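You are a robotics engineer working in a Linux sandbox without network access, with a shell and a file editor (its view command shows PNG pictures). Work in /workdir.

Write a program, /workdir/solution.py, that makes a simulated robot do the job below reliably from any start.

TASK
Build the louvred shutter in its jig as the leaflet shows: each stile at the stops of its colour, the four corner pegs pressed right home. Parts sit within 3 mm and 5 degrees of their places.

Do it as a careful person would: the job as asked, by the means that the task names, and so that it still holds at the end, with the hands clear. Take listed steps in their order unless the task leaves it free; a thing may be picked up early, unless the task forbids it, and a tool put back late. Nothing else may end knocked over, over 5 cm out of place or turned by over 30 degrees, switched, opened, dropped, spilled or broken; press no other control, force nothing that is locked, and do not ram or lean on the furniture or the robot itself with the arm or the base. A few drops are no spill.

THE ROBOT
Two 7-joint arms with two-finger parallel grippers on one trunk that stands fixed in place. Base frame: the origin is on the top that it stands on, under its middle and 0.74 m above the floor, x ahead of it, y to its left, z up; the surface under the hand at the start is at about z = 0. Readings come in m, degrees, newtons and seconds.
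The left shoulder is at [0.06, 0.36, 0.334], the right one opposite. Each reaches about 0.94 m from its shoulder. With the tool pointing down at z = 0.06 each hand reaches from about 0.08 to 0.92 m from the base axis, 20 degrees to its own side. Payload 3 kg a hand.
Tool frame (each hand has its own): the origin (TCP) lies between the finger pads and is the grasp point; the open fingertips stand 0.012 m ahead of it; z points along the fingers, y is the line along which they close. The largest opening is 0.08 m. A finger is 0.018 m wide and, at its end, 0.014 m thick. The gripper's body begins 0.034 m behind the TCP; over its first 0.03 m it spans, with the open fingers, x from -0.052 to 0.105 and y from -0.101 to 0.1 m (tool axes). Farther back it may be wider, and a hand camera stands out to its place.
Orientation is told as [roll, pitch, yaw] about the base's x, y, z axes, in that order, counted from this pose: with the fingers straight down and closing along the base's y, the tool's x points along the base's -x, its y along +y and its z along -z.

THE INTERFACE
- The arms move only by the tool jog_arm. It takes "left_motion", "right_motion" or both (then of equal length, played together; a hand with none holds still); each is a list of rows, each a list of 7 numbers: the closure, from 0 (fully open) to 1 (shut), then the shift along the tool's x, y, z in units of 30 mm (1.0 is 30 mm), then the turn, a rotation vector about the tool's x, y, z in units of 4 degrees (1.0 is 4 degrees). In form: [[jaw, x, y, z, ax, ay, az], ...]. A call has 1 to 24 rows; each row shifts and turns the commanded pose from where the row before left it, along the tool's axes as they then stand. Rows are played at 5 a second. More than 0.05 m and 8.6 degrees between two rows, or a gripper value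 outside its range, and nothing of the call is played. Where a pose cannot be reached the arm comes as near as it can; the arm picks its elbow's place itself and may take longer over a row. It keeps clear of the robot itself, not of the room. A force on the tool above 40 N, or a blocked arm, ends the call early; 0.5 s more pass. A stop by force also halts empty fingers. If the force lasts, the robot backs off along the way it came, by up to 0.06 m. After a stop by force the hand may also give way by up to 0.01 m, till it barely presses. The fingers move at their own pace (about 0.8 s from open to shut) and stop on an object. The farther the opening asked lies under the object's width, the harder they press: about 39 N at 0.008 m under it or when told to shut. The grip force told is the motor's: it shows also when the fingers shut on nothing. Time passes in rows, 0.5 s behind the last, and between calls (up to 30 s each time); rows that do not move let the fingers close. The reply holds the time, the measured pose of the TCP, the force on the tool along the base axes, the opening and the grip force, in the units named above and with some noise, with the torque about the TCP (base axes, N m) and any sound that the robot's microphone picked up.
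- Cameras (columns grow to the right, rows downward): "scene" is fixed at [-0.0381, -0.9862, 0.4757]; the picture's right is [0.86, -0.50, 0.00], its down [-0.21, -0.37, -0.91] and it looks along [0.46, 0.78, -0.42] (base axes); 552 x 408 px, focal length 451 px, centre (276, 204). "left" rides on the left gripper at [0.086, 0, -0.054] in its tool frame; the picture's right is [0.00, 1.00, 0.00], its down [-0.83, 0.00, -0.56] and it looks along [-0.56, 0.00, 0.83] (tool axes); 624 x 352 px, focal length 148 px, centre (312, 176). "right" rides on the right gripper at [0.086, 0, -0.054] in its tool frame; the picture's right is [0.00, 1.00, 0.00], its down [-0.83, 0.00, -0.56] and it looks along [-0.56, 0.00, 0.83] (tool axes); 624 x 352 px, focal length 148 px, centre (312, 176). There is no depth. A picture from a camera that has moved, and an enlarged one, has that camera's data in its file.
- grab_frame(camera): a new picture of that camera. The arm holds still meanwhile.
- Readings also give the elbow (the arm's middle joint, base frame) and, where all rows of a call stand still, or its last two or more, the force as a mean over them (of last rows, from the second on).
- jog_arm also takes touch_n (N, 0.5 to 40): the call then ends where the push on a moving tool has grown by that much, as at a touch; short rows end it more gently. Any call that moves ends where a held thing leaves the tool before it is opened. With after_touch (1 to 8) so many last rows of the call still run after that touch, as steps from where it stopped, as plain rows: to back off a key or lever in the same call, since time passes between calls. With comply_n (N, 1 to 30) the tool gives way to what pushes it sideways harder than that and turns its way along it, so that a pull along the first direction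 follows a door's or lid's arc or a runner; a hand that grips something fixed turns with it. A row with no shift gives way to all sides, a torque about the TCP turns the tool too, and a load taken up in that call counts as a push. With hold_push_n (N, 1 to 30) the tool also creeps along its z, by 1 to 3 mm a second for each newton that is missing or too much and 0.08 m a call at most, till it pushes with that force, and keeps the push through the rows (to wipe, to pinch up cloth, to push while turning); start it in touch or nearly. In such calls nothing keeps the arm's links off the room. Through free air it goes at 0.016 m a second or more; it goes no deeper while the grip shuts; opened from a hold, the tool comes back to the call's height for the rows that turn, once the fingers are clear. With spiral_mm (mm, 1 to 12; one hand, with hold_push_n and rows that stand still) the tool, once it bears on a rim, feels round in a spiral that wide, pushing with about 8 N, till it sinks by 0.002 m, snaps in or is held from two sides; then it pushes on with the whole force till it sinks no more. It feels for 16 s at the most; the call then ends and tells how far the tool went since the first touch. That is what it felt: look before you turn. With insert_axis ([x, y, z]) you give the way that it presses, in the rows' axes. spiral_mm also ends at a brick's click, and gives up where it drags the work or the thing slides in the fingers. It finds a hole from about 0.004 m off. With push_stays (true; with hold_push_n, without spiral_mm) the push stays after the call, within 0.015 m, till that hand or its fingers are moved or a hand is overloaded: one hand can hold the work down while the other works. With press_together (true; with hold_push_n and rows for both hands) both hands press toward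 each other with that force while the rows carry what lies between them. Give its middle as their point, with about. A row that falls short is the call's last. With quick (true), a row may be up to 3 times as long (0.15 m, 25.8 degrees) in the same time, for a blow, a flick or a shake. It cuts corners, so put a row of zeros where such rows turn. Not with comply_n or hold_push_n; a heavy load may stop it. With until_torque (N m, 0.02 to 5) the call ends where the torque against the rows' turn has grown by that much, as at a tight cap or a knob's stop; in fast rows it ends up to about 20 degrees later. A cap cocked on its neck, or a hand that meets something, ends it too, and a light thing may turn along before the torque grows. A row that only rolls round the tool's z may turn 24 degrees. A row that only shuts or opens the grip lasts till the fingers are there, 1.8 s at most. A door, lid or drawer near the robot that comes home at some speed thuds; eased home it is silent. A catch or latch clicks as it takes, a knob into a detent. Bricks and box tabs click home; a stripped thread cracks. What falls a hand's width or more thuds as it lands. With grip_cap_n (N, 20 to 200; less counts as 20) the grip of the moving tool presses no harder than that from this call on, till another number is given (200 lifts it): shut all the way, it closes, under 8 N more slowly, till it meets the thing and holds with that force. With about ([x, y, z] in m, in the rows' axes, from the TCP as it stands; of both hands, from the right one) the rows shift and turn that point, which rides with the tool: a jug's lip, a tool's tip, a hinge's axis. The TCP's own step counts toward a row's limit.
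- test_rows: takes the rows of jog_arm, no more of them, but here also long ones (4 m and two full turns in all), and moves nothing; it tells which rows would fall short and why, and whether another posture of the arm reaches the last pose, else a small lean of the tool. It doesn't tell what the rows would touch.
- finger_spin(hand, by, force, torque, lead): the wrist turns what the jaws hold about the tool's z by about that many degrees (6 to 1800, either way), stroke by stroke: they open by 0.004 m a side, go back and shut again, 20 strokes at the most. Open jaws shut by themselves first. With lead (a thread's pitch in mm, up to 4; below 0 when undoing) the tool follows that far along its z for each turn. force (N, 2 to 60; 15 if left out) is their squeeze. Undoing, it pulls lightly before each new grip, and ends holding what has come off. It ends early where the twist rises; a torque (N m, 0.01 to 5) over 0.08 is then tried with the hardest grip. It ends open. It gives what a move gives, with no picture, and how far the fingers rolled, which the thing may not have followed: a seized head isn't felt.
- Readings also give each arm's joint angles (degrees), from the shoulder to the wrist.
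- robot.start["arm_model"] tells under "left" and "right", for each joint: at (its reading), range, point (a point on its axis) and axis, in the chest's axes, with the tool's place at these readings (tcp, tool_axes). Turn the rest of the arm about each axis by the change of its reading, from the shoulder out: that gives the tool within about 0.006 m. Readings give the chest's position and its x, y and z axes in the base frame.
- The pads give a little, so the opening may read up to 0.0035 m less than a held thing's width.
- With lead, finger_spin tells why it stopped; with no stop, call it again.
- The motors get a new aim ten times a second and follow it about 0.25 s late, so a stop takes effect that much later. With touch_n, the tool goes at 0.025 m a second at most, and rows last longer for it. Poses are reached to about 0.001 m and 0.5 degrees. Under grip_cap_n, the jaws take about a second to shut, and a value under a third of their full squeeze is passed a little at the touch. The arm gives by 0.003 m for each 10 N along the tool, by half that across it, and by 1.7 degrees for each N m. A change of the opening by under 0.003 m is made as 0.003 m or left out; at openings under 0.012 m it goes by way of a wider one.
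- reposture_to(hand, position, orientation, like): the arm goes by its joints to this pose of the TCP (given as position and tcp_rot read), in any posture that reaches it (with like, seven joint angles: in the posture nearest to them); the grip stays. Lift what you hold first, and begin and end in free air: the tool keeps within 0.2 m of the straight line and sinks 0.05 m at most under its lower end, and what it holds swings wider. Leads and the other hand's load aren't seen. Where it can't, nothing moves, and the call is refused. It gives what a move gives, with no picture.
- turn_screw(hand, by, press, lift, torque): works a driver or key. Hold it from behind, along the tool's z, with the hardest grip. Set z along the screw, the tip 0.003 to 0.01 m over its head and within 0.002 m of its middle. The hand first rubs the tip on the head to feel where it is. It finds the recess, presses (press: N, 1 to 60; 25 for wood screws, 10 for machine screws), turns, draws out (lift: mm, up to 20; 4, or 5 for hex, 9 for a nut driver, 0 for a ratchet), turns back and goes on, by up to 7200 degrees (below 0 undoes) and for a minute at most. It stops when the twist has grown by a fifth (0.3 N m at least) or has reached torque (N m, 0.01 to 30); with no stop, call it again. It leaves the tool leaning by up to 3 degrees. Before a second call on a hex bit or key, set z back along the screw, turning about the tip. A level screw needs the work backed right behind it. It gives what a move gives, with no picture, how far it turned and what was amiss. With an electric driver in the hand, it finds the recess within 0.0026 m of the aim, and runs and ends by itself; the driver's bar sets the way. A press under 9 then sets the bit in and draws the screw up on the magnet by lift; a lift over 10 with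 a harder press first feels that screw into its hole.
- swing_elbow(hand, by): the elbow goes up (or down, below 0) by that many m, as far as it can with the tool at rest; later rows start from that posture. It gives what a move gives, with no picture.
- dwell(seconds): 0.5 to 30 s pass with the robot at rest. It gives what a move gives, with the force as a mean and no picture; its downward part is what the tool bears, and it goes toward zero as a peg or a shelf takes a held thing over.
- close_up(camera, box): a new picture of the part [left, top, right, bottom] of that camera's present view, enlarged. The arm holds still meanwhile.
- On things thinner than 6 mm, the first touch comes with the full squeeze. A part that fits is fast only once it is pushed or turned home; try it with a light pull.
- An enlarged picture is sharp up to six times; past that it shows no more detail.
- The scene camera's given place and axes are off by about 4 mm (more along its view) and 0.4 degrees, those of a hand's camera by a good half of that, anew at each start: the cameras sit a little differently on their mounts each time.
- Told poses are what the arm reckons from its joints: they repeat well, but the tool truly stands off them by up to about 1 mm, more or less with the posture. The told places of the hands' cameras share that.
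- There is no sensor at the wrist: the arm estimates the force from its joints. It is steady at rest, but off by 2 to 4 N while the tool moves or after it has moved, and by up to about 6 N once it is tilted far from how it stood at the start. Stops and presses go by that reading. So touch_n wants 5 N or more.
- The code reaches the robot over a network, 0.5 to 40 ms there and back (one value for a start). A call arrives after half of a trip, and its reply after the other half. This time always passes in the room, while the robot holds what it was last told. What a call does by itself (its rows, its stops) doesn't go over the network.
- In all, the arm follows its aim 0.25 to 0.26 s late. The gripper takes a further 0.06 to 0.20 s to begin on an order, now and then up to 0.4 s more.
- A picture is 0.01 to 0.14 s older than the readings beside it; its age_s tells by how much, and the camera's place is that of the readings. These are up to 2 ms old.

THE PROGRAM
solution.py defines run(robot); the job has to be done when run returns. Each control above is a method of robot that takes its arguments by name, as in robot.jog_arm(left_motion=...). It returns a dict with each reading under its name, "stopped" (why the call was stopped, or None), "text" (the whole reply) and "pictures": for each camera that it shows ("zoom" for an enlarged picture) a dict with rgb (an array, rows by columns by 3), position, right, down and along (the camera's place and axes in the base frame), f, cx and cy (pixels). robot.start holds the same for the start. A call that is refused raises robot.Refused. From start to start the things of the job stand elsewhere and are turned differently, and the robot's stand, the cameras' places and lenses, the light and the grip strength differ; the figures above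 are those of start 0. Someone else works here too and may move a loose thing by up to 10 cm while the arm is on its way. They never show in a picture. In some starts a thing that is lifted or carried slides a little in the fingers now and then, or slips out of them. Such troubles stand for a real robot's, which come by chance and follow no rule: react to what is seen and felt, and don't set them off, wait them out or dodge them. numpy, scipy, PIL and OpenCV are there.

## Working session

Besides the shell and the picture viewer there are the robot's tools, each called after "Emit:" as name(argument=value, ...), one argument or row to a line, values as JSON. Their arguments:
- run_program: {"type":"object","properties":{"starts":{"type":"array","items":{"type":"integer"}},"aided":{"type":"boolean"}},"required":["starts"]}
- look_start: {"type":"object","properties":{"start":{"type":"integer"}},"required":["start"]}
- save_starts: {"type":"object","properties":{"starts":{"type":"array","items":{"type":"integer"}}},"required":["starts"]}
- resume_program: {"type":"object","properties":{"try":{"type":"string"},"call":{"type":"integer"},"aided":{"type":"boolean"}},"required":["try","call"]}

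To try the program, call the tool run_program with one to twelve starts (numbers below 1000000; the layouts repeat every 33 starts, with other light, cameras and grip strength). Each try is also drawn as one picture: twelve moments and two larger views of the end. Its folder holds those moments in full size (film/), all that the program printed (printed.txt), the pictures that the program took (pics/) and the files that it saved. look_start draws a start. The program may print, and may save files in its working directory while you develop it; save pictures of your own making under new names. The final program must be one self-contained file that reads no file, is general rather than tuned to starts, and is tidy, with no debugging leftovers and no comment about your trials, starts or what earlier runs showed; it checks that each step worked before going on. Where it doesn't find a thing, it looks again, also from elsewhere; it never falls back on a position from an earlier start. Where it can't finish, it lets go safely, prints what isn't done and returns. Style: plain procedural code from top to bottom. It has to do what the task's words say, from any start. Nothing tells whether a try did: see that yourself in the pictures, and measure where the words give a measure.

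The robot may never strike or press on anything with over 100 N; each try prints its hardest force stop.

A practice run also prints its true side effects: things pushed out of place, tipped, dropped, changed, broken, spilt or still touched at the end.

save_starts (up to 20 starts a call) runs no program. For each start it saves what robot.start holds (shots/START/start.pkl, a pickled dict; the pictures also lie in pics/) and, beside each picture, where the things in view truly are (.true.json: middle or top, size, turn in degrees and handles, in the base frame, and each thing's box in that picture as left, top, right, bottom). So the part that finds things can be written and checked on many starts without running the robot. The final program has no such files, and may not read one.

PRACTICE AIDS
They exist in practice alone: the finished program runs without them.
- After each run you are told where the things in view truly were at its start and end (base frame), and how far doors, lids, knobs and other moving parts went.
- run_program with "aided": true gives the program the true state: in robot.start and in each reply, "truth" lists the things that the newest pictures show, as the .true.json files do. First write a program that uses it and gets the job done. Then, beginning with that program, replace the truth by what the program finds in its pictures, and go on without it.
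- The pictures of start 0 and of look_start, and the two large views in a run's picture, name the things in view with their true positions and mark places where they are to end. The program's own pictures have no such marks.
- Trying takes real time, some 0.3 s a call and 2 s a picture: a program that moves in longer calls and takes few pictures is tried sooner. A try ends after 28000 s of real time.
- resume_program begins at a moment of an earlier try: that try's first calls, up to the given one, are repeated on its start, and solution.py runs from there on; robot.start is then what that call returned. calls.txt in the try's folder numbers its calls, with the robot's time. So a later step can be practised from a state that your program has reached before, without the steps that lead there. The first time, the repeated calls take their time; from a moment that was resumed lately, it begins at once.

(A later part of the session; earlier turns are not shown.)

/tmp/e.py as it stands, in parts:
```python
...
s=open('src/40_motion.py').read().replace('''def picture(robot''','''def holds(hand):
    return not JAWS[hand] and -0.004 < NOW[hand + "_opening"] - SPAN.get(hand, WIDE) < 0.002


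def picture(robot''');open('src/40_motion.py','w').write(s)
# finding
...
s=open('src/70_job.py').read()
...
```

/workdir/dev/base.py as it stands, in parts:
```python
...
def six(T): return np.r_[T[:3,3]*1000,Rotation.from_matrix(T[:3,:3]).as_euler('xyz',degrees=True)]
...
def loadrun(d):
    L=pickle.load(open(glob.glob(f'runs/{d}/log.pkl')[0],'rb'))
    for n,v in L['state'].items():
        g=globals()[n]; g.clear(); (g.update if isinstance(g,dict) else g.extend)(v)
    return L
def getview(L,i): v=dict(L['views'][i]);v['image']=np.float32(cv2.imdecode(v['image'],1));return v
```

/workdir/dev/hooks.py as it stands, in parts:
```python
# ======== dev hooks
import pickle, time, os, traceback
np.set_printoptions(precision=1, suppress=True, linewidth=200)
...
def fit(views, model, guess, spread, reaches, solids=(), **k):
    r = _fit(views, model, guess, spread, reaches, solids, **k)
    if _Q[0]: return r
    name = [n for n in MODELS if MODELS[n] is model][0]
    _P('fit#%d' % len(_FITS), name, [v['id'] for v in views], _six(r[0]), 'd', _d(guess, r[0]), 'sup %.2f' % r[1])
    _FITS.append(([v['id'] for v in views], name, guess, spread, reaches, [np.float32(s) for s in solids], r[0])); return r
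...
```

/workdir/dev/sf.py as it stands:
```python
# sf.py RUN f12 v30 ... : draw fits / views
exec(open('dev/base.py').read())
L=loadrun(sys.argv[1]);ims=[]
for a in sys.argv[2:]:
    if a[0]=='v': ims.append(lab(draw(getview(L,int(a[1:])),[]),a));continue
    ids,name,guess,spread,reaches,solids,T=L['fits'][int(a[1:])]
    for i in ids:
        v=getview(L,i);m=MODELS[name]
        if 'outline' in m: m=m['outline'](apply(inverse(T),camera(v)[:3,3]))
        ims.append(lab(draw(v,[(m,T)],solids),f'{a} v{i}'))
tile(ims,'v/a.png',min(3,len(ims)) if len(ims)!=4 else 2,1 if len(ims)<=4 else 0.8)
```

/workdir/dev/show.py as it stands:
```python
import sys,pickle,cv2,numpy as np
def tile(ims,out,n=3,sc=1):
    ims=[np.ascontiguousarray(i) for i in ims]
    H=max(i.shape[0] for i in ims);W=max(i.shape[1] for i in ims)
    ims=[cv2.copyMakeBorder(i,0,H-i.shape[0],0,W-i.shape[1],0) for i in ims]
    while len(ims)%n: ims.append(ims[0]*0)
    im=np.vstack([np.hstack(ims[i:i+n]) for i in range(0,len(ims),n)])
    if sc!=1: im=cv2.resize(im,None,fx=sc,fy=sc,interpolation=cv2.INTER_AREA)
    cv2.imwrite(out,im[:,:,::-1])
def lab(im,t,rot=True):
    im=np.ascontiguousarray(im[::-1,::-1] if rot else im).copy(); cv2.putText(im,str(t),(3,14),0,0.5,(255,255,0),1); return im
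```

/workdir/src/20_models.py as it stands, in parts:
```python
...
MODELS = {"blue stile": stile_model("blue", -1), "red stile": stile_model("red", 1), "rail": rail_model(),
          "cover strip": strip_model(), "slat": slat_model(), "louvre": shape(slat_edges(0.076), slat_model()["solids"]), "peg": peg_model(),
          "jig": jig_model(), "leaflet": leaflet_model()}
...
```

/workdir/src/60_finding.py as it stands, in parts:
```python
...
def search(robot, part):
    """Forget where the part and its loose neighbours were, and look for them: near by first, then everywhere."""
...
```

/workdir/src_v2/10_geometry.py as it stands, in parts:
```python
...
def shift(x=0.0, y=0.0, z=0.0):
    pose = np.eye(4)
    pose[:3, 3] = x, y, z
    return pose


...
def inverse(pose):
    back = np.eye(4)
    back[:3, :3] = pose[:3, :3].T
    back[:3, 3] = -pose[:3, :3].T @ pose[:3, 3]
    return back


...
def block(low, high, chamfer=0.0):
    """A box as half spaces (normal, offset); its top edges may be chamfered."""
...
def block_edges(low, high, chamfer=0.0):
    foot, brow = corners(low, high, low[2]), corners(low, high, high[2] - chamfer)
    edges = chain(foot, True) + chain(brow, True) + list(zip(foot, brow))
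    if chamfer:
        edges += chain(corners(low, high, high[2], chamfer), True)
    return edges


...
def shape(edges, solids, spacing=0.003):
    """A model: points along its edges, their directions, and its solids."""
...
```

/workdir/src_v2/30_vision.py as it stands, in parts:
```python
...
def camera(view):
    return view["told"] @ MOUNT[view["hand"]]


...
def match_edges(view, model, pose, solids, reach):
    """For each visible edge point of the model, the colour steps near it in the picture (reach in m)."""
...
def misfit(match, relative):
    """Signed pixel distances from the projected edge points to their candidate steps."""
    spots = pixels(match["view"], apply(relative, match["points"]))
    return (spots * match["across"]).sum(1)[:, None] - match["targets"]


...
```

Emit:
run_program(
  starts=[19,29,20],
  aided=true,
)

```text
start 19: the program ran to its end; ended at 626 s after 382 calls; force stops 0; side effects: none; picture: runs/016_start19/film.png
truly, at the start (base frame, m): front shutter stile middle [0.378, 0.339, 0.018], turned 1.0 degrees; cover strip middle [0.303, 0.425, 0.005], turned 1.0 degrees; shutter rail middle [0.433, -0.309, 0.023], turned -1.0 degrees; back shutter stile middle [0.282, 0.25, 0.018], turned -2.0 degrees; cover strip middle [0.441, 0.543, 0.005], turned 22.0 degrees; shutter rail middle [0.694, -0.347, 0.023], turned 160.0 degrees; louvre slat middle [0.29, -0.213, 0.023], turned -90.0 degrees; louvre slat middle [0.29, -0.247, 0.023], turned -90.0 degrees; louvre slat middle [0.29, -0.281, 0.023], turned -90.0 degrees; louvre slat middle [0.29, -0.315, 0.023], turned -90.0 degrees; louvre slat middle [0.29, -0.349, 0.023], turned -90.0 degrees; louvre slat middle [0.29, -0.383, 0.023], turned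 -90.0 degrees; louvre slat middle [0.29, -0.417, 0.023], turned -90.0 degrees; corner peg middle [0.267, -0.485, 0.034], turned -90.0 degrees; corner peg middle [0.309, -0.485, 0.034], turned -90.0 degrees; corner peg middle [0.351, -0.485, 0.034], turned -90.0 degrees
truly, at the end (base frame, m): front shutter stile middle [0.238, 0.03, 0.03], turned -90.0 degrees; cover strip middle [0.303, 0.425, 0.005], turned 1.0 degrees; shutter rail middle [0.335, 0.179, 0.035], turned 90.0 degrees; back shutter stile middle [0.432, 0.03, 0.03], turned -90.0 degrees; cover strip middle [0.441, 0.543, 0.005], turned 22.0 degrees; shutter rail middle [0.698, -0.347, 0.023], turned 160.0 degrees; louvre slat middle [0.29, -0.213, 0.023], turned -90.0 degrees; louvre slat middle [0.29, -0.247, 0.023], turned -90.0 degrees; louvre slat middle [0.29, -0.281, 0.023], turned -90.0 degrees; louvre slat middle [0.29, -0.315, 0.023], turned -90.0 degrees; louvre slat middle [0.29, -0.349, 0.023], turned -90.0 degrees; louvre slat middle [0.29, -0.383, 0.023], turned -90.0 degrees; louvre slat middle [0.29, -0.417, 0.023], turned -90.0 degrees; corner peg middle [0.267, -0.485, 0.034], turned -90.0 degrees; corner peg middle [0.309, -0.485, 0.034], turned -90.0 degrees; corner peg middle [0.351, -0.485, 0.034], turned -90.0 degrees
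failed 3 rail

start 29: the program ran to its end; ended at 2086 s after 1216 calls; force stops 1, the hardest at 40 N; side effects: none; picture: runs/016_start29/film.png
truly, at the start (base frame, m): front shutter stile middle [0.347, 0.328, 0.018], turned 0.0 degrees; cover strip middle [0.405, 0.574, 0.005], turned -177.0 degrees; shutter rail middle [0.439, -0.338, 0.023], turned -3.0 degrees; back shutter stile middle [0.298, 0.251, 0.018], turned -176.0 degrees; cover strip middle [0.292, 0.455, 0.005], turned -21.0 degrees; shutter rail middle [0.551, -0.352, 0.023], turned -173.0 degrees; louvre slat middle [0.29, -0.213, 0.023], turned -90.0 degrees; louvre slat middle [0.29, -0.247, 0.023], turned -90.0 degrees; louvre slat middle [0.29, -0.281, 0.023], turned -90.0 degrees; louvre slat middle [0.29, -0.315, 0.023], turned -90.0 degrees; louvre slat middle [0.29, -0.349, 0.023], turned -90.0 degrees; louvre slat middle [0.29, -0.383, 0.023], turned -90.0 degrees; louvre slat middle [0.29, -0.417, 0.023], turned -90.0 degrees; corner peg middle [0.267, -0.485, 0.034], turned -90.0 degrees; corner peg middle [0.309, -0.485, 0.034], turned -90.0 degrees; corner peg middle [0.351, -0.485, 0.034], turned -90.0 degrees
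truly, at the end (base frame, m): front shutter stile middle [0.238, 0.03, 0.03], turned -90.0 degrees; cover strip middle [0.239, 0.03, 0.052], turned 90.0 degrees; shutter rail middle [0.335, 0.18, 0.035], turned 90.0 degrees; back shutter stile middle [0.432, 0.03, 0.03], turned -90.0 degrees; cover strip middle [0.432, 0.03, 0.052], turned -90.0 degrees; shutter rail middle [0.335, -0.12, 0.035], turned 90.0 degrees; louvre slat middle [0.335, 0.132, 0.032], turned 90.0 degrees; louvre slat middle [0.335, 0.1, 0.032], turned -90.0 degrees; louvre slat middle [0.342, -0.178, 0.003], turned 178.0 degrees; louvre slat middle [0.334, 0.068, 0.032], turned -90.0 degrees; louvre slat middle [0.336, 0.004, 0.032], turned -90.0 degrees; louvre slat middle [0.336, 0.036, 0.032], turned -90.0 degrees; louvre slat middle [0.336, -0.028, 0.032], turned -90.0 degrees; corner peg middle [0.239, -0.12, 0.05], turned -77.0 degrees; corner peg middle [0.433, 0.18, 0.045], turned -16.0 degrees; corner peg middle [0.432, -0.12, 0.045], turned -105.0 degrees
solution.py:1315: UserWarning: Gimbal lock detected. Setting third angle to zero since it is not possible to uniquely determine all angles.
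  if isinstance(a, (tuple, list)): return '<' + ','.join(_s(x) for x in a[:6]) + '>'
solution.py:1330: UserWarning: Gimbal lock detected. Setting third angle to zero since it is not possible to uniquely determine all angles.
  _P('>' + name, *[_s(x) for x in a]); _D[0] += 1

start 20: the program ran to its end; ended at 1346 s after 794 calls; force stops 0; side effects: none; picture: runs/016_start20/film.png
truly, at the start (base frame, m): front shutter stile middle [0.378, 0.337, 0.018], turned -1.0 degrees; cover strip middle [0.364, 0.416, 0.005], turned 0.0 degrees; shutter rail middle [0.431, -0.316, 0.023], turned 5.0 degrees; back shutter stile middle [0.37, 0.275, 0.018], turned 0.0 degrees; cover strip middle [0.315, 0.495, 0.005], turned 8.0 degrees; shutter rail middle [0.577, -0.353, 0.023], turned 40.0 degrees; louvre slat middle [0.29, -0.213, 0.023], turned -90.0 degrees; louvre slat middle [0.29, -0.247, 0.023], turned -90.0 degrees; louvre slat middle [0.29, -0.281, 0.023], turned -90.0 degrees; louvre slat middle [0.29, -0.315, 0.023], turned -90.0 degrees; louvre slat middle [0.29, -0.349, 0.023], turned -90.0 degrees; louvre slat middle [0.29, -0.383, 0.023], turned -90.0 degrees; louvre slat middle [0.29, -0.417, 0.023], turned -90.0 degrees; corner peg middle [0.309, -0.485, 0.034], turned -90.0 degrees; corner peg middle [0.351, -0.485, 0.034], turned -90.0 degrees; corner peg middle [0.393, -0.485, 0.034], turned -90.0 degrees
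truly, at the end (base frame, m): front shutter stile middle [0.238, 0.03, 0.03], turned -90.0 degrees; cover strip middle [0.432, 0.03, 0.052], turned -90.0 degrees; shutter rail middle [0.335, 0.18, 0.035], turned 90.0 degrees; back shutter stile middle [0.432, 0.03, 0.03], turned -90.0 degrees; cover strip middle [0.238, 0.03, 0.052], turned -90.0 degrees; shutter rail middle [0.335, -0.12, 0.035], turned 90.0 degrees; louvre slat middle [0.336, 0.132, 0.032], turned -90.0 degrees; louvre slat middle [0.334, 0.1, 0.032], turned -90.0 degrees; louvre slat middle [0.334, 0.068, 0.032], turned -90.0 degrees; louvre slat middle [0.335, -0.177, 0.003], turned -95.0 degrees; louvre slat middle [0.335, 0.036, 0.032], turned -90.0 degrees; louvre slat middle [0.335, 0.004, 0.032], turned -90.0 degrees; louvre slat middle [0.357, -0.305, 0.022], turned 0.0 degrees; corner peg middle [0.432, -0.12, 0.045], turned 151.0 degrees; corner peg middle [0.314, -0.426, 0.004], turned -7.0 degrees; corner peg middle [0.432, 0.18, 0.045], turned -3.0 degrees
solution.py:1315: UserWarning: Gimbal lock detected. Setting third angle to zero since it is not possible to uniquely determine all angles.
  if isinstance(a, (tuple, list)): return '<' + ','.join(_s(x) for x in a[:6]) + '>'
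solution.py:1330: UserWarning: Gimbal lock detected. Setting third angle to zero since it is not possible to uniquely determine all angles.
  _P('>' + name, *[_s(x) for x in a]); _D[0] += 1
```

```bash
cd /workdir && cat > dev/sum2.py <<'P'
# chain of events per seat, only seats with trouble
import sys,re,glob
for d in [x for a in sys.argv[1:] for x in sorted(glob.glob(f'runs/{a}*'))]:
    print('==',d);ev=[];bad=False
    for l in open(d+'/out.txt'):
        w=l.split();n=w[0] if w else ''
        m=re.search(r'>install +(\d+)',l)
        if m: ev=['[%s]@%s'%(m.group(1),n)];bad=False
        if 'forced drop' in l or 'left the tool' in l and 'play' in l: ev.append('DROP@'+n);bad=True
        m=re.search(r'(fit#\d+) BEST of (\d+) \[.*?\] <(?:\D*\[(.*?)\]|None),([\d.]+)>',l)
        if m: ev.append('f%s(%s|%.2f)'%(m.group(1)[4:],' '.join('%.0f'%float(x) for x in (m.group(3) or '').split()),float(m.group(4))))
        m=re.search(r'<(pick|place|sits|press\w*|heel_in|choose_grip) (False|None)',l)
        if m: ev.append(m.group(1)+'X@'+n);bad=True
        if '<pick True' in l: ev.append('p')
        if 'TRAVELFAIL' in l and 'forced' not in l and 'left the tool' not in l: ev.append('TF@%s:%s'%(n,' '.join(w[3:])[:45].split('[')[0]));bad=True
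        if 'passed its limit' in l and 'play' in l: ev.append('40N@'+n);bad=True
        if 'TEXT' in l and 'snap' not in l and 'thud' not in l: ev.append('@%s'%n+' '.join(w[3:])[:60]);bad=True
        if 'Error' in l: print(l)
        m=re.search(r'<install (\w+)',l)
        if m and (bad or m.group(1)!='True'): print(' ',' '.join(ev)[:600],'OK' if m.group(1)=='True' else 'FAILED')
P
sed -i 's/^import pickle, time, os, traceback/import pickle, time, os, traceback, warnings; warnings.simplefilter("ignore")/' dev/hooks.py; python3 dev/sum2.py 016
```

```text
== runs/016_start19
  [2]@162 p DROP@173 placeX@175 f61(431 -308 0 -0 -0 89|0.89) f62(431 -308 -1 -0 -0 89|0.90) p OK
  [3]@229 DROP@240 pickX@240 f67(694 -347 0 -1 0 71|0.96) f68(694 -347 0 -1 0 71|0.00) p TF@263:no free way  placeX@263 f71(694 -347 0 -1 -0 70|0.95) f72(694 -347 0 -1 -0 70|0.00) p TF@288:no free way  placeX@288 f75(695 -346 0 -1 -0 70|0.97) f76(695 -346 0 -1 -0 70|0.00) p TF@315:no free way  placeX@315 f79(696 -346 0 -1 -0 70|0.94) f80(696 -346 0 -1 -0 70|0.00) p TF@338:no free way  placeX@338 f83(698 -346 0 -1 0 70|0.96) f84(698 -346 0 -1 0 70|0.00) p TF@365:no free way  placeX@365 f87(698 -347 0 -1 0 70|0.95) f88(698 -347 0 -1 0 70|0.00) FAILED
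== runs/016_start20
  [4]@245 p DROP@257 placeX@259 f68(290 -214 8 0 0 -0|0.95) f69(290 -214 8 -0 0 0|0.75) p OK
  [5]@299 DROP@308 pickX@310 f78(290 -247 9 1 -0 0|0.97) f79(289 -247 8 0 0 0|0.71) p OK
  [6]@348 DROP@356 pickX@358 f88(289 -281 10 0 0 0|0.90) f89(290 -281 9 -0 0 -0|0.74) p OK
  [7]@391 p DROP@401 placeX@403 f98(336 -162 2 84 0 -1|0.81) f99(336 -161 3 93 2 -0|0.53) choose_gripX@417 p OK
  [8]@442 choose_gripX@442 DROP@451 pickX@453 f108(291 -383 10 0 0 0|0.88) f109(291 -383 8 0 0 -0|0.79) choose_gripX@469 p OK
  [9]@494 choose_gripX@494 p DROP@504 placeX@506 f118(354 -289 20 81 -0 10|0.63) f119(354 -289 20 86 -0 10|0.46) choose_gripX@529 pickX@535 choose_gripX@540 choose_gripX@540 FAILED
  [10]@540 choose_gripX@540 choose_gripX@540 FAILED
  [13]@598 p DROP@608 placeX@610 f138(348 -483 3 8 7 16|0.92) f139(349 -484 4 8 4 33|0.77) p OK
  [14]@660 p DROP@670 placeX@672 f144(310 -457 4 -110 -90 13|0.93) f145(310 -456 4 -108 -89 11|0.82) choose_gripX@688 p OK
  [15]@721 choose_gripX@721 p DROP@731 placeX@733 f150(382 -389 4 45 -90 -170|0.95) f151(382 -388 4 -116 -90 -9|0.92) p p OK
  [16]@792 choose_gripX@792 FAILED
== runs/016_start29
  [0]@111 p DROP@123 placeX@125 f58(298 254 0 -0 0 -177|0.86) f59(298 254 0 -0 0 -177|0.92) p OK
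  [1]@167 p DROP@179 placeX@181 f64(352 311 0 0 -0 -6|0.85) f65(352 310 0 0 -0 -6|0.91) p OK
  [4]@296 DROP@303 pickX@305 f81(291 -212 9 0 -0 0|0.82) f82(291 -213 8 0 -0 0|0.69) p OK
  [5]@345 DROP@354 pickX@356 f91(290 -246 8 0 -0 0|0.88) f92(291 -246 8 0 0 0|0.69) p OK
  [6]@391 p DROP@400 placeX@402 f101(344 -162 3 -84 -1 178|0.74) f102(342 -194 4 -91 0 -2|0.46) p OK
  [7]@522 p DROP@532 placeX@534 f153(343 -194 1 -78 -0 -2|0.93) f154(343 -163 5 -94 1 178|0.58) choose_gripX@634 p OK
  [8]@656 choose_gripX@656 p DROP@666 placeX@668 f214(305 -404 18 1 -0 0|0.95) f215(305 -404 19 0 -0 0|0.72) choose_gripX@693 p OK
  [9]@714 choose_gripX@714 DROP@723 pickX@725 f237(306 -405 18 -1 0 -0|0.86) f238(306 -405 19 0 -0 -0|0.71) choose_gripX@739 p OK
  [10]@763 choose_gripX@763 FAILED
  [11]@763 p DROP@774 placeX@776 f247(350 415 1 1 -0 147|0.79) f248(350 415 -0 1 0 147|0.79) p OK
  [12]@817 p DROP@827 placeX@829 f253(428 526 0 -1 -0 170|0.89) f254(428 526 -0 0 0 170|0.92) p OK
  [13]@869 p DROP@882 placeX@884 f260(406 -417 3 133 -90 104|0.96) f261(406 -417 3 -2 -90 -121|0.74) p p 40N@940 OK
  [14]@941 DROP@950 pickX@952 f268(310 -485 3 0 1 16|0.99) f269(310 -485 3 0 -0 36|0.83) p OK
  [15]@997 p DROP@1006 placeX@1008 f274(456 -321 3 3 -89 -102|0.96) f275(456 -321 4 -84 -90 -15|0.70) p p OK
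  [16]@1069 p DROP@1080 placeX@1082 f282(332 -380 4 -141 -89 -158|0.77) f283(302 -434 4 -80 -89 -40|0.75) p p TF@1127:the arm fell short  press_pegX@1127 f289(258 -44 48 3 -90 86|0.62) f290(258 -102 45 -180 -89 89|0.39) FAILED
```

```bash
cd /workdir && python3 dev/sf.py 016_start19 f68 && cp v/a.png v/b.png; python3 dev/sf.py 016_start20 f99 f119 f145; python3 -c "
import cv2,numpy as np
a=cv2.imread('v/a.png');b=cv2.imread('v/b.png');b=cv2.resize(b,(a.shape[1],int(b.shape[0]*a.shape[1]/b.shape[1])));cv2.imwrite('v/a.png',np.vstack([a,b]))"; awk '$1>=1096 && $1<=1128' runs/016_start29/out.txt | grep -v "unwind  \|settled" | cut -c1-190 | tail -42
```

```text
1096 1846s   >pick  right peg[301.6 -433.6 3.9 -79.7 -89.3 -39.7] [11.0 0.0 21.0 0.0 -60.0 180.0]
1096 1846s    <unwind None [ 12.   8.   8. 150. -34.  68. -14.]
1097 1849s    play r 7 [312.5 -415.8 70.0 0.8 29.9 60.9] err (0.5 -0.2 -0.4 0.1 0.1 -0.1) F [0.6, 0.4, -0.1] o 19.8   
1098 1849s    fit#284 peg [1098] [301.5 -433.6 3.9 -153.6 -88.5 34.1] d (-0.1 0.0 -0.0 -1.3 0.7 -0.0) sup 0.75
1099 1852s    play r 11 [312.5 -414.8 35.4 0.8 31.4 60.9] err (0.8 -0.3 -0.8 -0.2 -0.3 -0.1) F [1.2, -1.2, 0.5] o 19.8 {'touch_n': 12}  
1102 1858s    play r 20 [312.0 -415.2 12.4 0.8 31.4 60.9] err (0.3 0.2 3.1 -0.1 0.1 -0.1) F [0.0, -0.3, -0.2] o 19.8 {'touch_n': 6} stopped in row 18 (right hand): TOUCH 
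1103 1860s    play r 4 [312.3 -415.0 15.5 0.9 31.5 60.9] err (0.0 0.0 0.0 0.0 0.0 0.0) F [0.0, -0.5, -0.9] o 6.8   
1104 1862s    play r 11 [313.4 -414.3 65.5 0.9 31.5 60.9] err (-0.2 0.1 0.4 0.0 0.0 0.0) F [0.3, -1.0, -0.1] o 6.8   
1104 1862s   <pick True
1106 1868s   play r 26 [380.0 -14.1 201.4 0.0 -15.0 90.0] err (-1.9 -1.0 1.9 -0.0 -0.2 -0.1) F [-1.8, 1.4, -2.1] o 6.8   q[ 33  -5  14 149  25  27 -65]
1107 1868s   fit#285 peg [1107] [378.4 -21.3 179.0 0.6 -45.5 -90.4] d (0.2 0.1 -0.7 -0.6 -0.1 0.1) sup 0.75
1107 1868s   >choose_grip peg[378.4 -21.3 179.0 0.6 -45.5 -90.4] [-97.0 -150.0 15.0 0.0 0.0 0.0]
1107 1868s   <choose_grip <left,[0.0 0.0 61.8 0.0 -12.0 0.0],[0.0 0.0 0.0 0.0 0.0 -120.0]>
1107 1868s   >pick  left peg[378.4 -21.3 179.0 0.6 -45.5 -90.4] [0.0 0.0 61.8 0.0 -12.0 0.0]
1107 1868s    <unwind None [ -4. -19. -17. 138. -10.  75. -15.]
1108 1879s    play l 20 [377.9 47.7 246.9 0.8 -57.5 -90.6] err (-3.1 0.2 -1.4 0.2 0.0 -0.1) F [0.1, 1.5, -0.3] o 20.0   q[ 109  -49  -73  162   49    2 -110]
1109 1879s    fit#286 peg [1109] [378.1 -23.1 180.8 0.6 -46.2 -90.4] d (-0.3 -1.7 1.7 -0.7 -0.0 -0.0) sup 0.71
1110 1881s    play l 7 [377.6 36.7 238.1 0.8 -58.2 -90.6] err (-2.8 0.1 -0.9 -0.0 -0.2 -0.0) F [-1.7, 2.2, -3.4] o 20.0 {'touch_n': 12}  
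1114 1886s    play l 9 [377.8 21.5 223.6 0.8 -58.2 -90.6] err (0.4 0.3 0.0 -0.0 -0.2 -0.1) F [-1.4, 1.6, -2.6] o 20.0 {'touch_n': 12}  
1115 1888s    play l 4 [377.8 21.5 223.6 0.8 -58.2 -90.6] err (0.3 0.3 0.0 0.1 0.4 -0.1) F [-2.8, 1.0, -2.9] o 7.0   
1116 1890s    play r 4 [380.0 -14.1 201.4 0.0 -15.0 90.0] err (-1.7 -1.0 1.8 0.0 -0.3 0.4) F [-0.9, 0.5, -2.1] o 14.0   
1117 1892s    play r 10 [380.0 -24.5 240.1 0.0 -15.0 90.0] err (-1.6 -1.0 2.1 0.0 -0.3 0.4) F [-1.8, 0.2, -0.4] o 14.0   
1118 1895s    play l 11 [377.5 57.6 258.2 0.8 -58.2 -90.6] err (0.5 0.9 -0.3 0.1 0.4 -0.2) F [-1.9, 2.0, -2.8] o 7.0   
1118 1895s    <unwind None [ 32. -11.  13. 148.  24.  34. -64.]
1119 1899s    play r 19 [420.0 -520.0 320.0 0.0 15.0 0.0] err (-0.3 -1.3 0.4 0.1 0.1 0.3) F [-0.4, 1.9, -1.2] o 14.0   q[-12 -18  -9 137  -8  75 -18]
1119 1899s   <pick True
1119 1899s   >place  left peg[378.2 13.6 215.1 0.7 -46.2 -90.5] [-97.0 -150.0 15.0 0.0 0.0 0.0] [0.0 0.0 0.0 0.0 0.0 -120.0]
1120 1903s    play l 16 [237.9 -119.7 138.0 -0.4 -11.9 -119.9] err (0.6 0.4 0.2 -0.0 0.1 0.0) F [0.3, 2.0, -1.2] o 7.0   q[164 -70 -97 133 -78  60  -7]
1121 1903s    fit#287 peg [1121] [237.3 -120.0 75.9 -0.4 0.9 -120.1] d (-0.8 -0.6 -0.2 1.0 -0.2 -0.0) sup 0.75
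1121 1903s    fit#288 cover strip [1121] [238.9 30.4 46.8 0.0 0.0 -90.1] d (0.8 0.1 -0.2 0.0 -0.0 0.0) sup 1.00
1122 1905s    play l 6 [239.8 -117.9 123.0 -0.1 -12.9 -119.9] err (0.1 0.8 0.8 0.2 0.0 0.0) F [-1.9, 1.6, -1.6] o 7.0   
1124 1911s    play l 19 [239.8 -117.9 80.0 -0.1 -12.9 -119.9] err (0.2 -0.8 2.1 -0.3 0.2 -0.1) F [-2.1, 3.7, 3.3] o 7.2 {'touch_n': 8}  
1125 1912s    play l 4 [239.8 -117.9 80.0 -0.1 -12.9 -119.9] err (0.2 -0.7 2.1 -0.3 0.2 0.0) F [-1.2, 3.0, -1.9] o 14.2   
1126 1915s    play l 9 [244.3 -110.2 119.0 -0.1 -12.9 -119.9] err (0.3 -1.4 0.2 -0.3 0.2 0.0) F [-2.8, 2.5, -1.9] o 14.2   
1126 1915s   <place True
1126 1915s   >press_peg  left [-97.0 -150.0 15.0 0.0 0.0 0.0]
1127 1916s    play l 11 [237.7 -119.7 126.9 0.0 0.0 -69.7] err (4.1 5.0 -3.9 -7.2 -0.7 -27.1) F [-1.3, 2.3, -1.2] o 0.0  the arm fell short 
1127 1916s    TRAVELFAIL the arm fell short [237.7 -119.7 126.9 0.0 0.0 -69.7]
1127 1916s   <press_peg False
1127 1916s   >search  peg[237.7 -119.7 14.9 0.0 -0.0 -0.2]
1127 1916s    >spot_fallen  right peg 0.2377 -0.1197
1128 1921s      play l 20 [400.0 360.0 200.0 0.0 15.0 0.0] err (0.6 -0.1 0.3 -0.1 0.0 -0.2) F [0.0, 1.0, -1.5] o 80.0   q[ 82 -79 -78 148 -62  96  51]Traceback (most recent call last):
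  File "/workdir/dev/sf.py", line 11, in <module>
    tile(ims,'v/a.png',min(3,len(ims)) if len(ims)!=4 else 2,1 if len(ims)<=4 else 0.8)
    ~~~~^^^^^^^^^^^^^^^^^^^^^^^^^^^^^^^^^^^^^^^^^^^^^^^^^^^^^^^^^^^^^^^^^^^^^^^^^^^^^^^
  File "<string>", line 4, in tile
ValueError: max() iterable argument is empty
```

View /workdir/v/a.png

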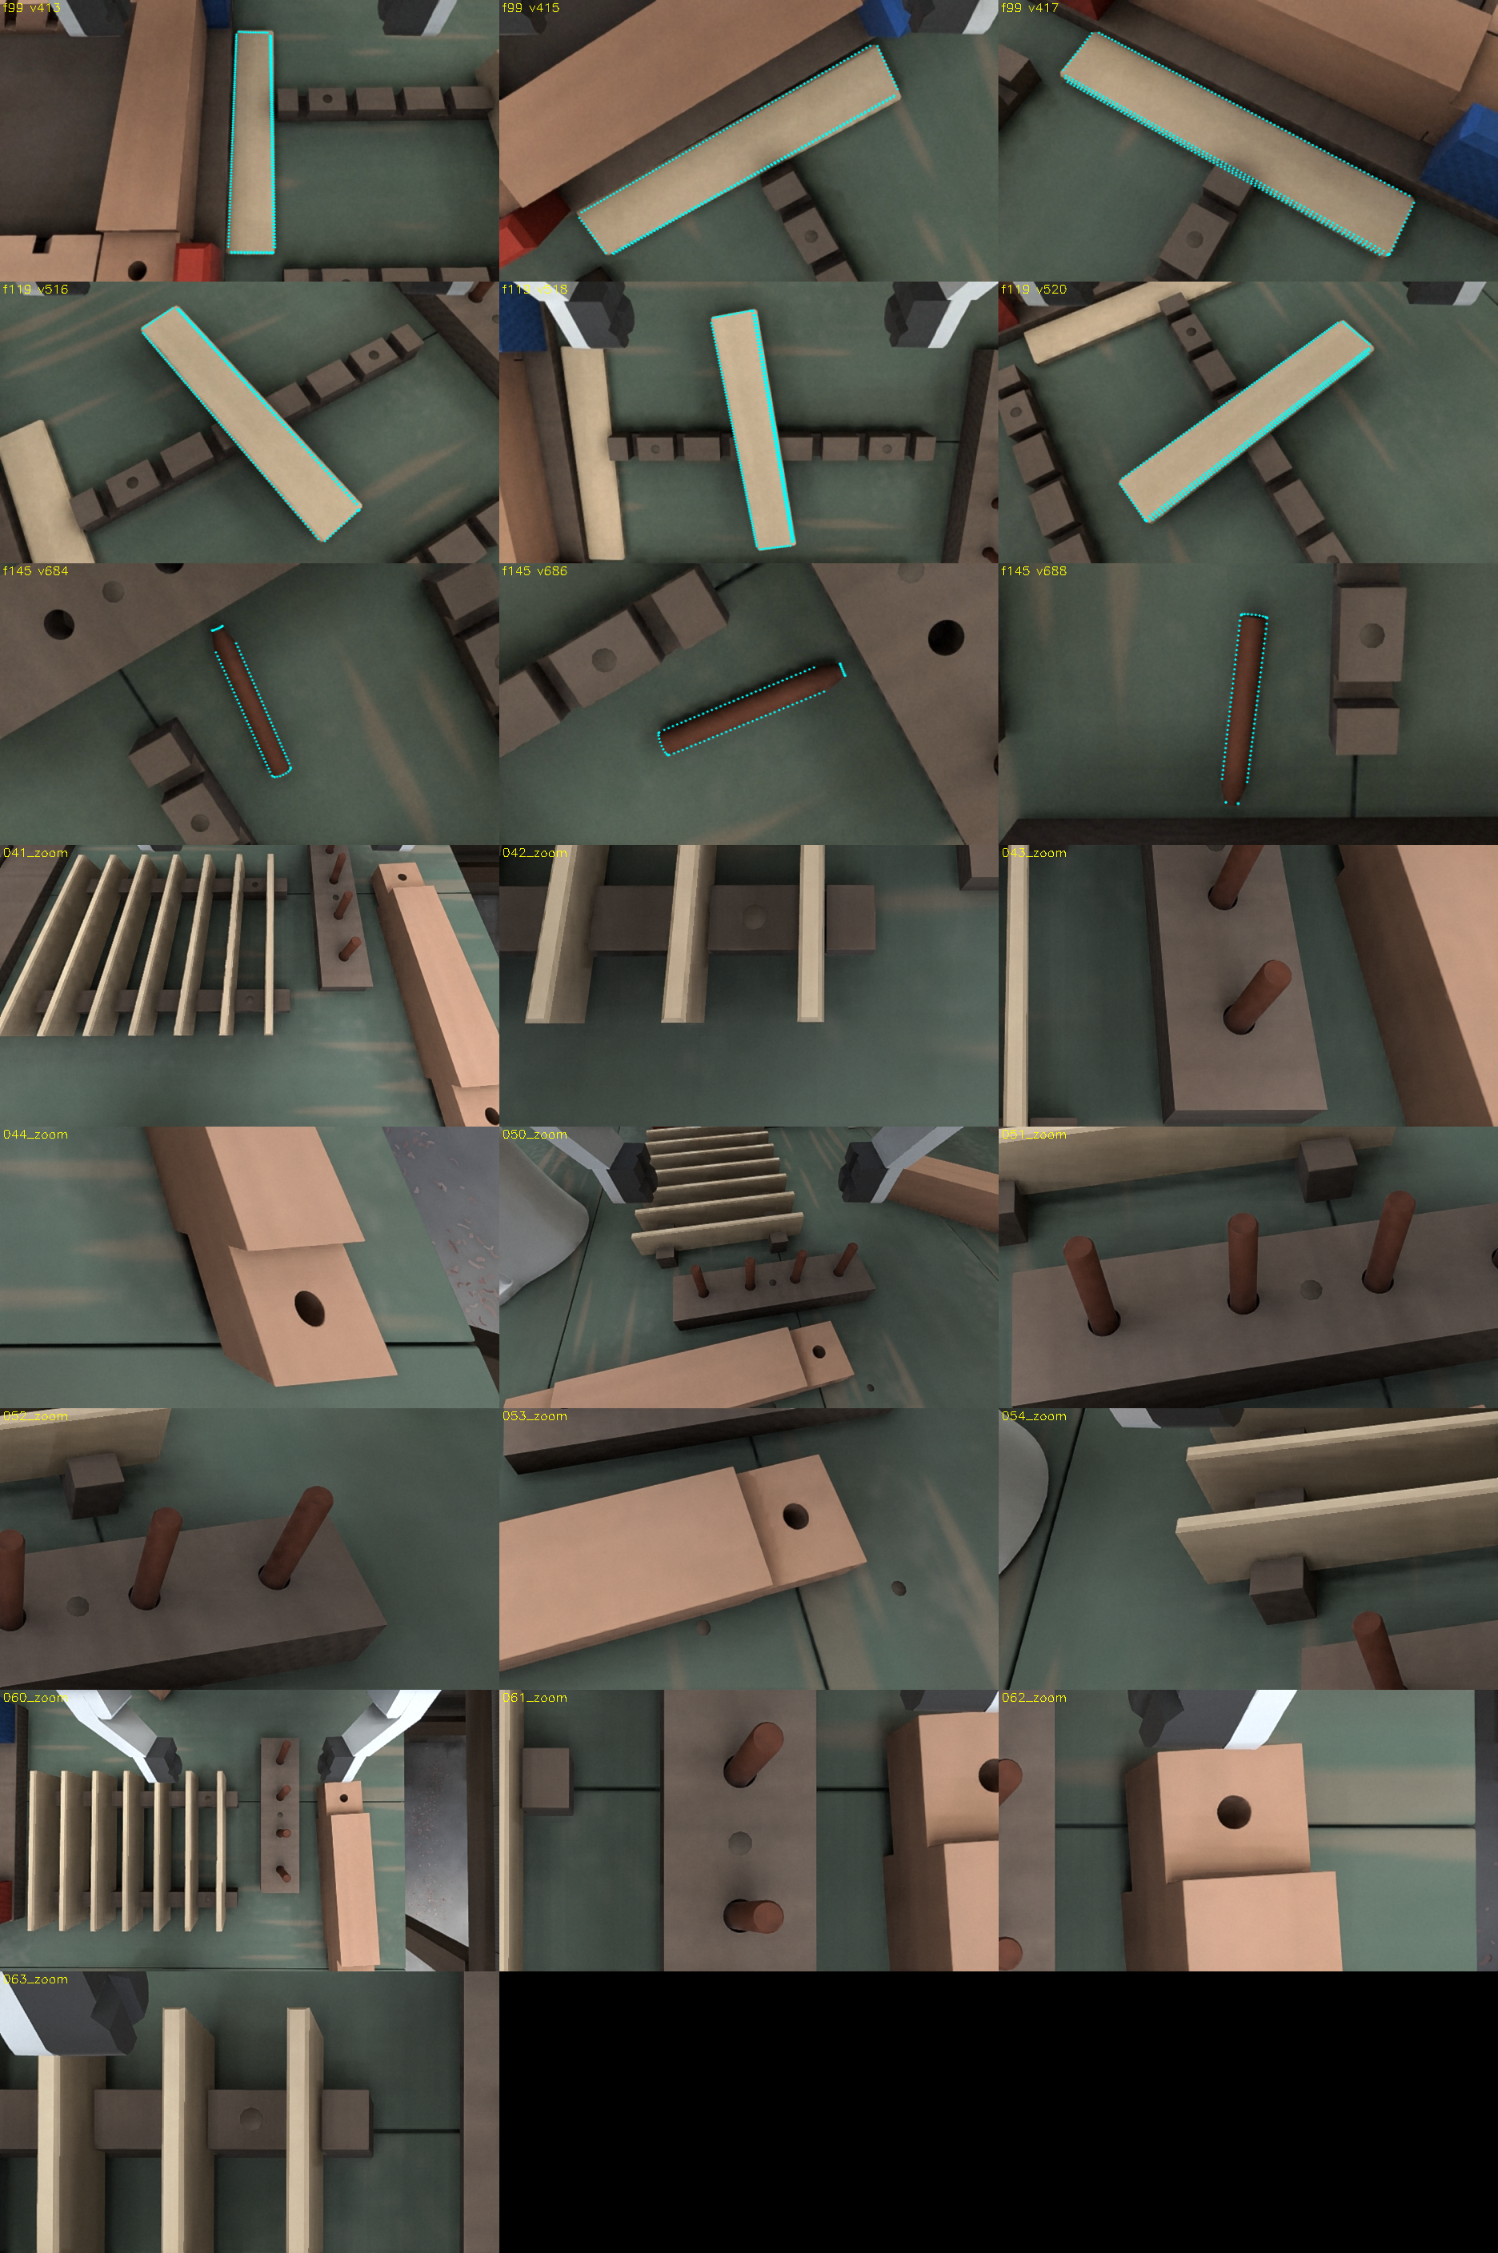

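```bash
cd /workdir && cat > /tmp/t.py <<'P'
exec(open('dev/base.py').read())
import collections
H=collections.defaultdict(list)
for r,fs in (('016_start20',(99,119)),('016_start29',(102,154))):
  L=loadrun(r)
  for f in fs:
    ids,name,_,_,_,solids,T=L['fits'][f]
    up=np.sign(T[2,1])
    for i in ids:
        v=getview(L,i);m=match_edges(v,MODELS['slat'],T,list(solids),0.0015)
        e=np.abs(misfit(m,inverse(camera(v))@T)).min(1)
        for p,x,c,s in zip(m['points'],e,m['crosswise'],m['scale']):
            H[('end',round(p[1]*up*1000)) if c else ('long',round(p[1]*up*1000),round(p[2]*1000))].append(min(x,9))
for k in sorted(H): 
    if len(H[k])>20: print(k,len(H[k]),np.mean(np.array(H[k])<1.2).round(2),np.median(H[k]).round(1))
for hy,hl in ((0.002,0.087),(0.0015,0.087),(0.0015,0.0865),(0.001,0.087),(0.003,0.087)):
  low,high=(-hl,-hy,0),(hl,hy,0.03)
  M=shape(block_edges(low,high),[block(low,high)],0.002)
  out=[]
  for r,fs in (('016_start20',(99,119)),('016_start29',(102,154))):
    L=loadrun(r)
    for f in fs:
        ids,name,_,_,_,solids,T=L['fits'][f]
        p,b=fit([getview(L,i) for i in ids],M,T,(0.02,0.02,0.02,20,20,20),(0.004,0.002,0.001,0.0007),solids)
        out.append((six(p@shift(z=0.015))[2:5].round(1).tolist(),round(b,2)))
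  print(hy,hl,*out)
P
python3 /tmp/t.py
```

```text
('end', -3) 39 0.72 1.0
('end', -1) 21 0.71 0.8
('end', 0) 21 0.71 0.9
('end', 1) 25 0.6 0.9
('end', 3) 312 0.78 0.5
('long', -2, 30) 508 0.31 1.6
('long', 2, 30) 1020 0.51 1.2
('long', 3, 1) 1020 0.84 0.2
('long', 3, 29) 1020 0.26 2.3
0.002 0.087 ([3.1, 92.7, -0.0], np.float64(0.55)) ([23.1, 84.7, 0.1], np.float64(0.86)) ([3.3, -87.5, -0.1], np.float64(0.43)) ([3.6, -92.7, 0.1], np.float64(0.52))
0.0015 0.087 ([4.0, 86.8, 0.0], np.float64(0.66)) ([23.4, 86.6, 0.0], np.float64(0.83)) ([3.8, -87.6, -0.1], np.float64(0.42)) ([4.6, -86.7, 0.1], np.float64(0.82))
0.0015 0.0865 ([4.0, 86.4, -0.1], np.float64(0.52)) ([23.6, 84.7, 0.0], np.float64(0.62)) ([3.8, -87.9, -0.1], np.float64(0.49)) ([4.1, -90.9, 0.2], np.float64(0.54))
0.001 0.087 ([4.3, 89.1, -0.0], np.float64(0.57)) ([23.9, 86.4, 0.0], np.float64(0.73)) ([4.9, -93.4, -0.1], np.float64(0.78)) ([4.9, -87.9, 0.1], np.float64(0.81))
0.003 0.087 ([2.7, 93.4, -0.2], np.float64(0.7)) ([21.8, 93.8, 0.1], np.float64(0.75)) ([2.3, -87.5, -0.1], np.float64(0.45)) ([2.6, -92.7, 0.1], np.float64(0.64))
```

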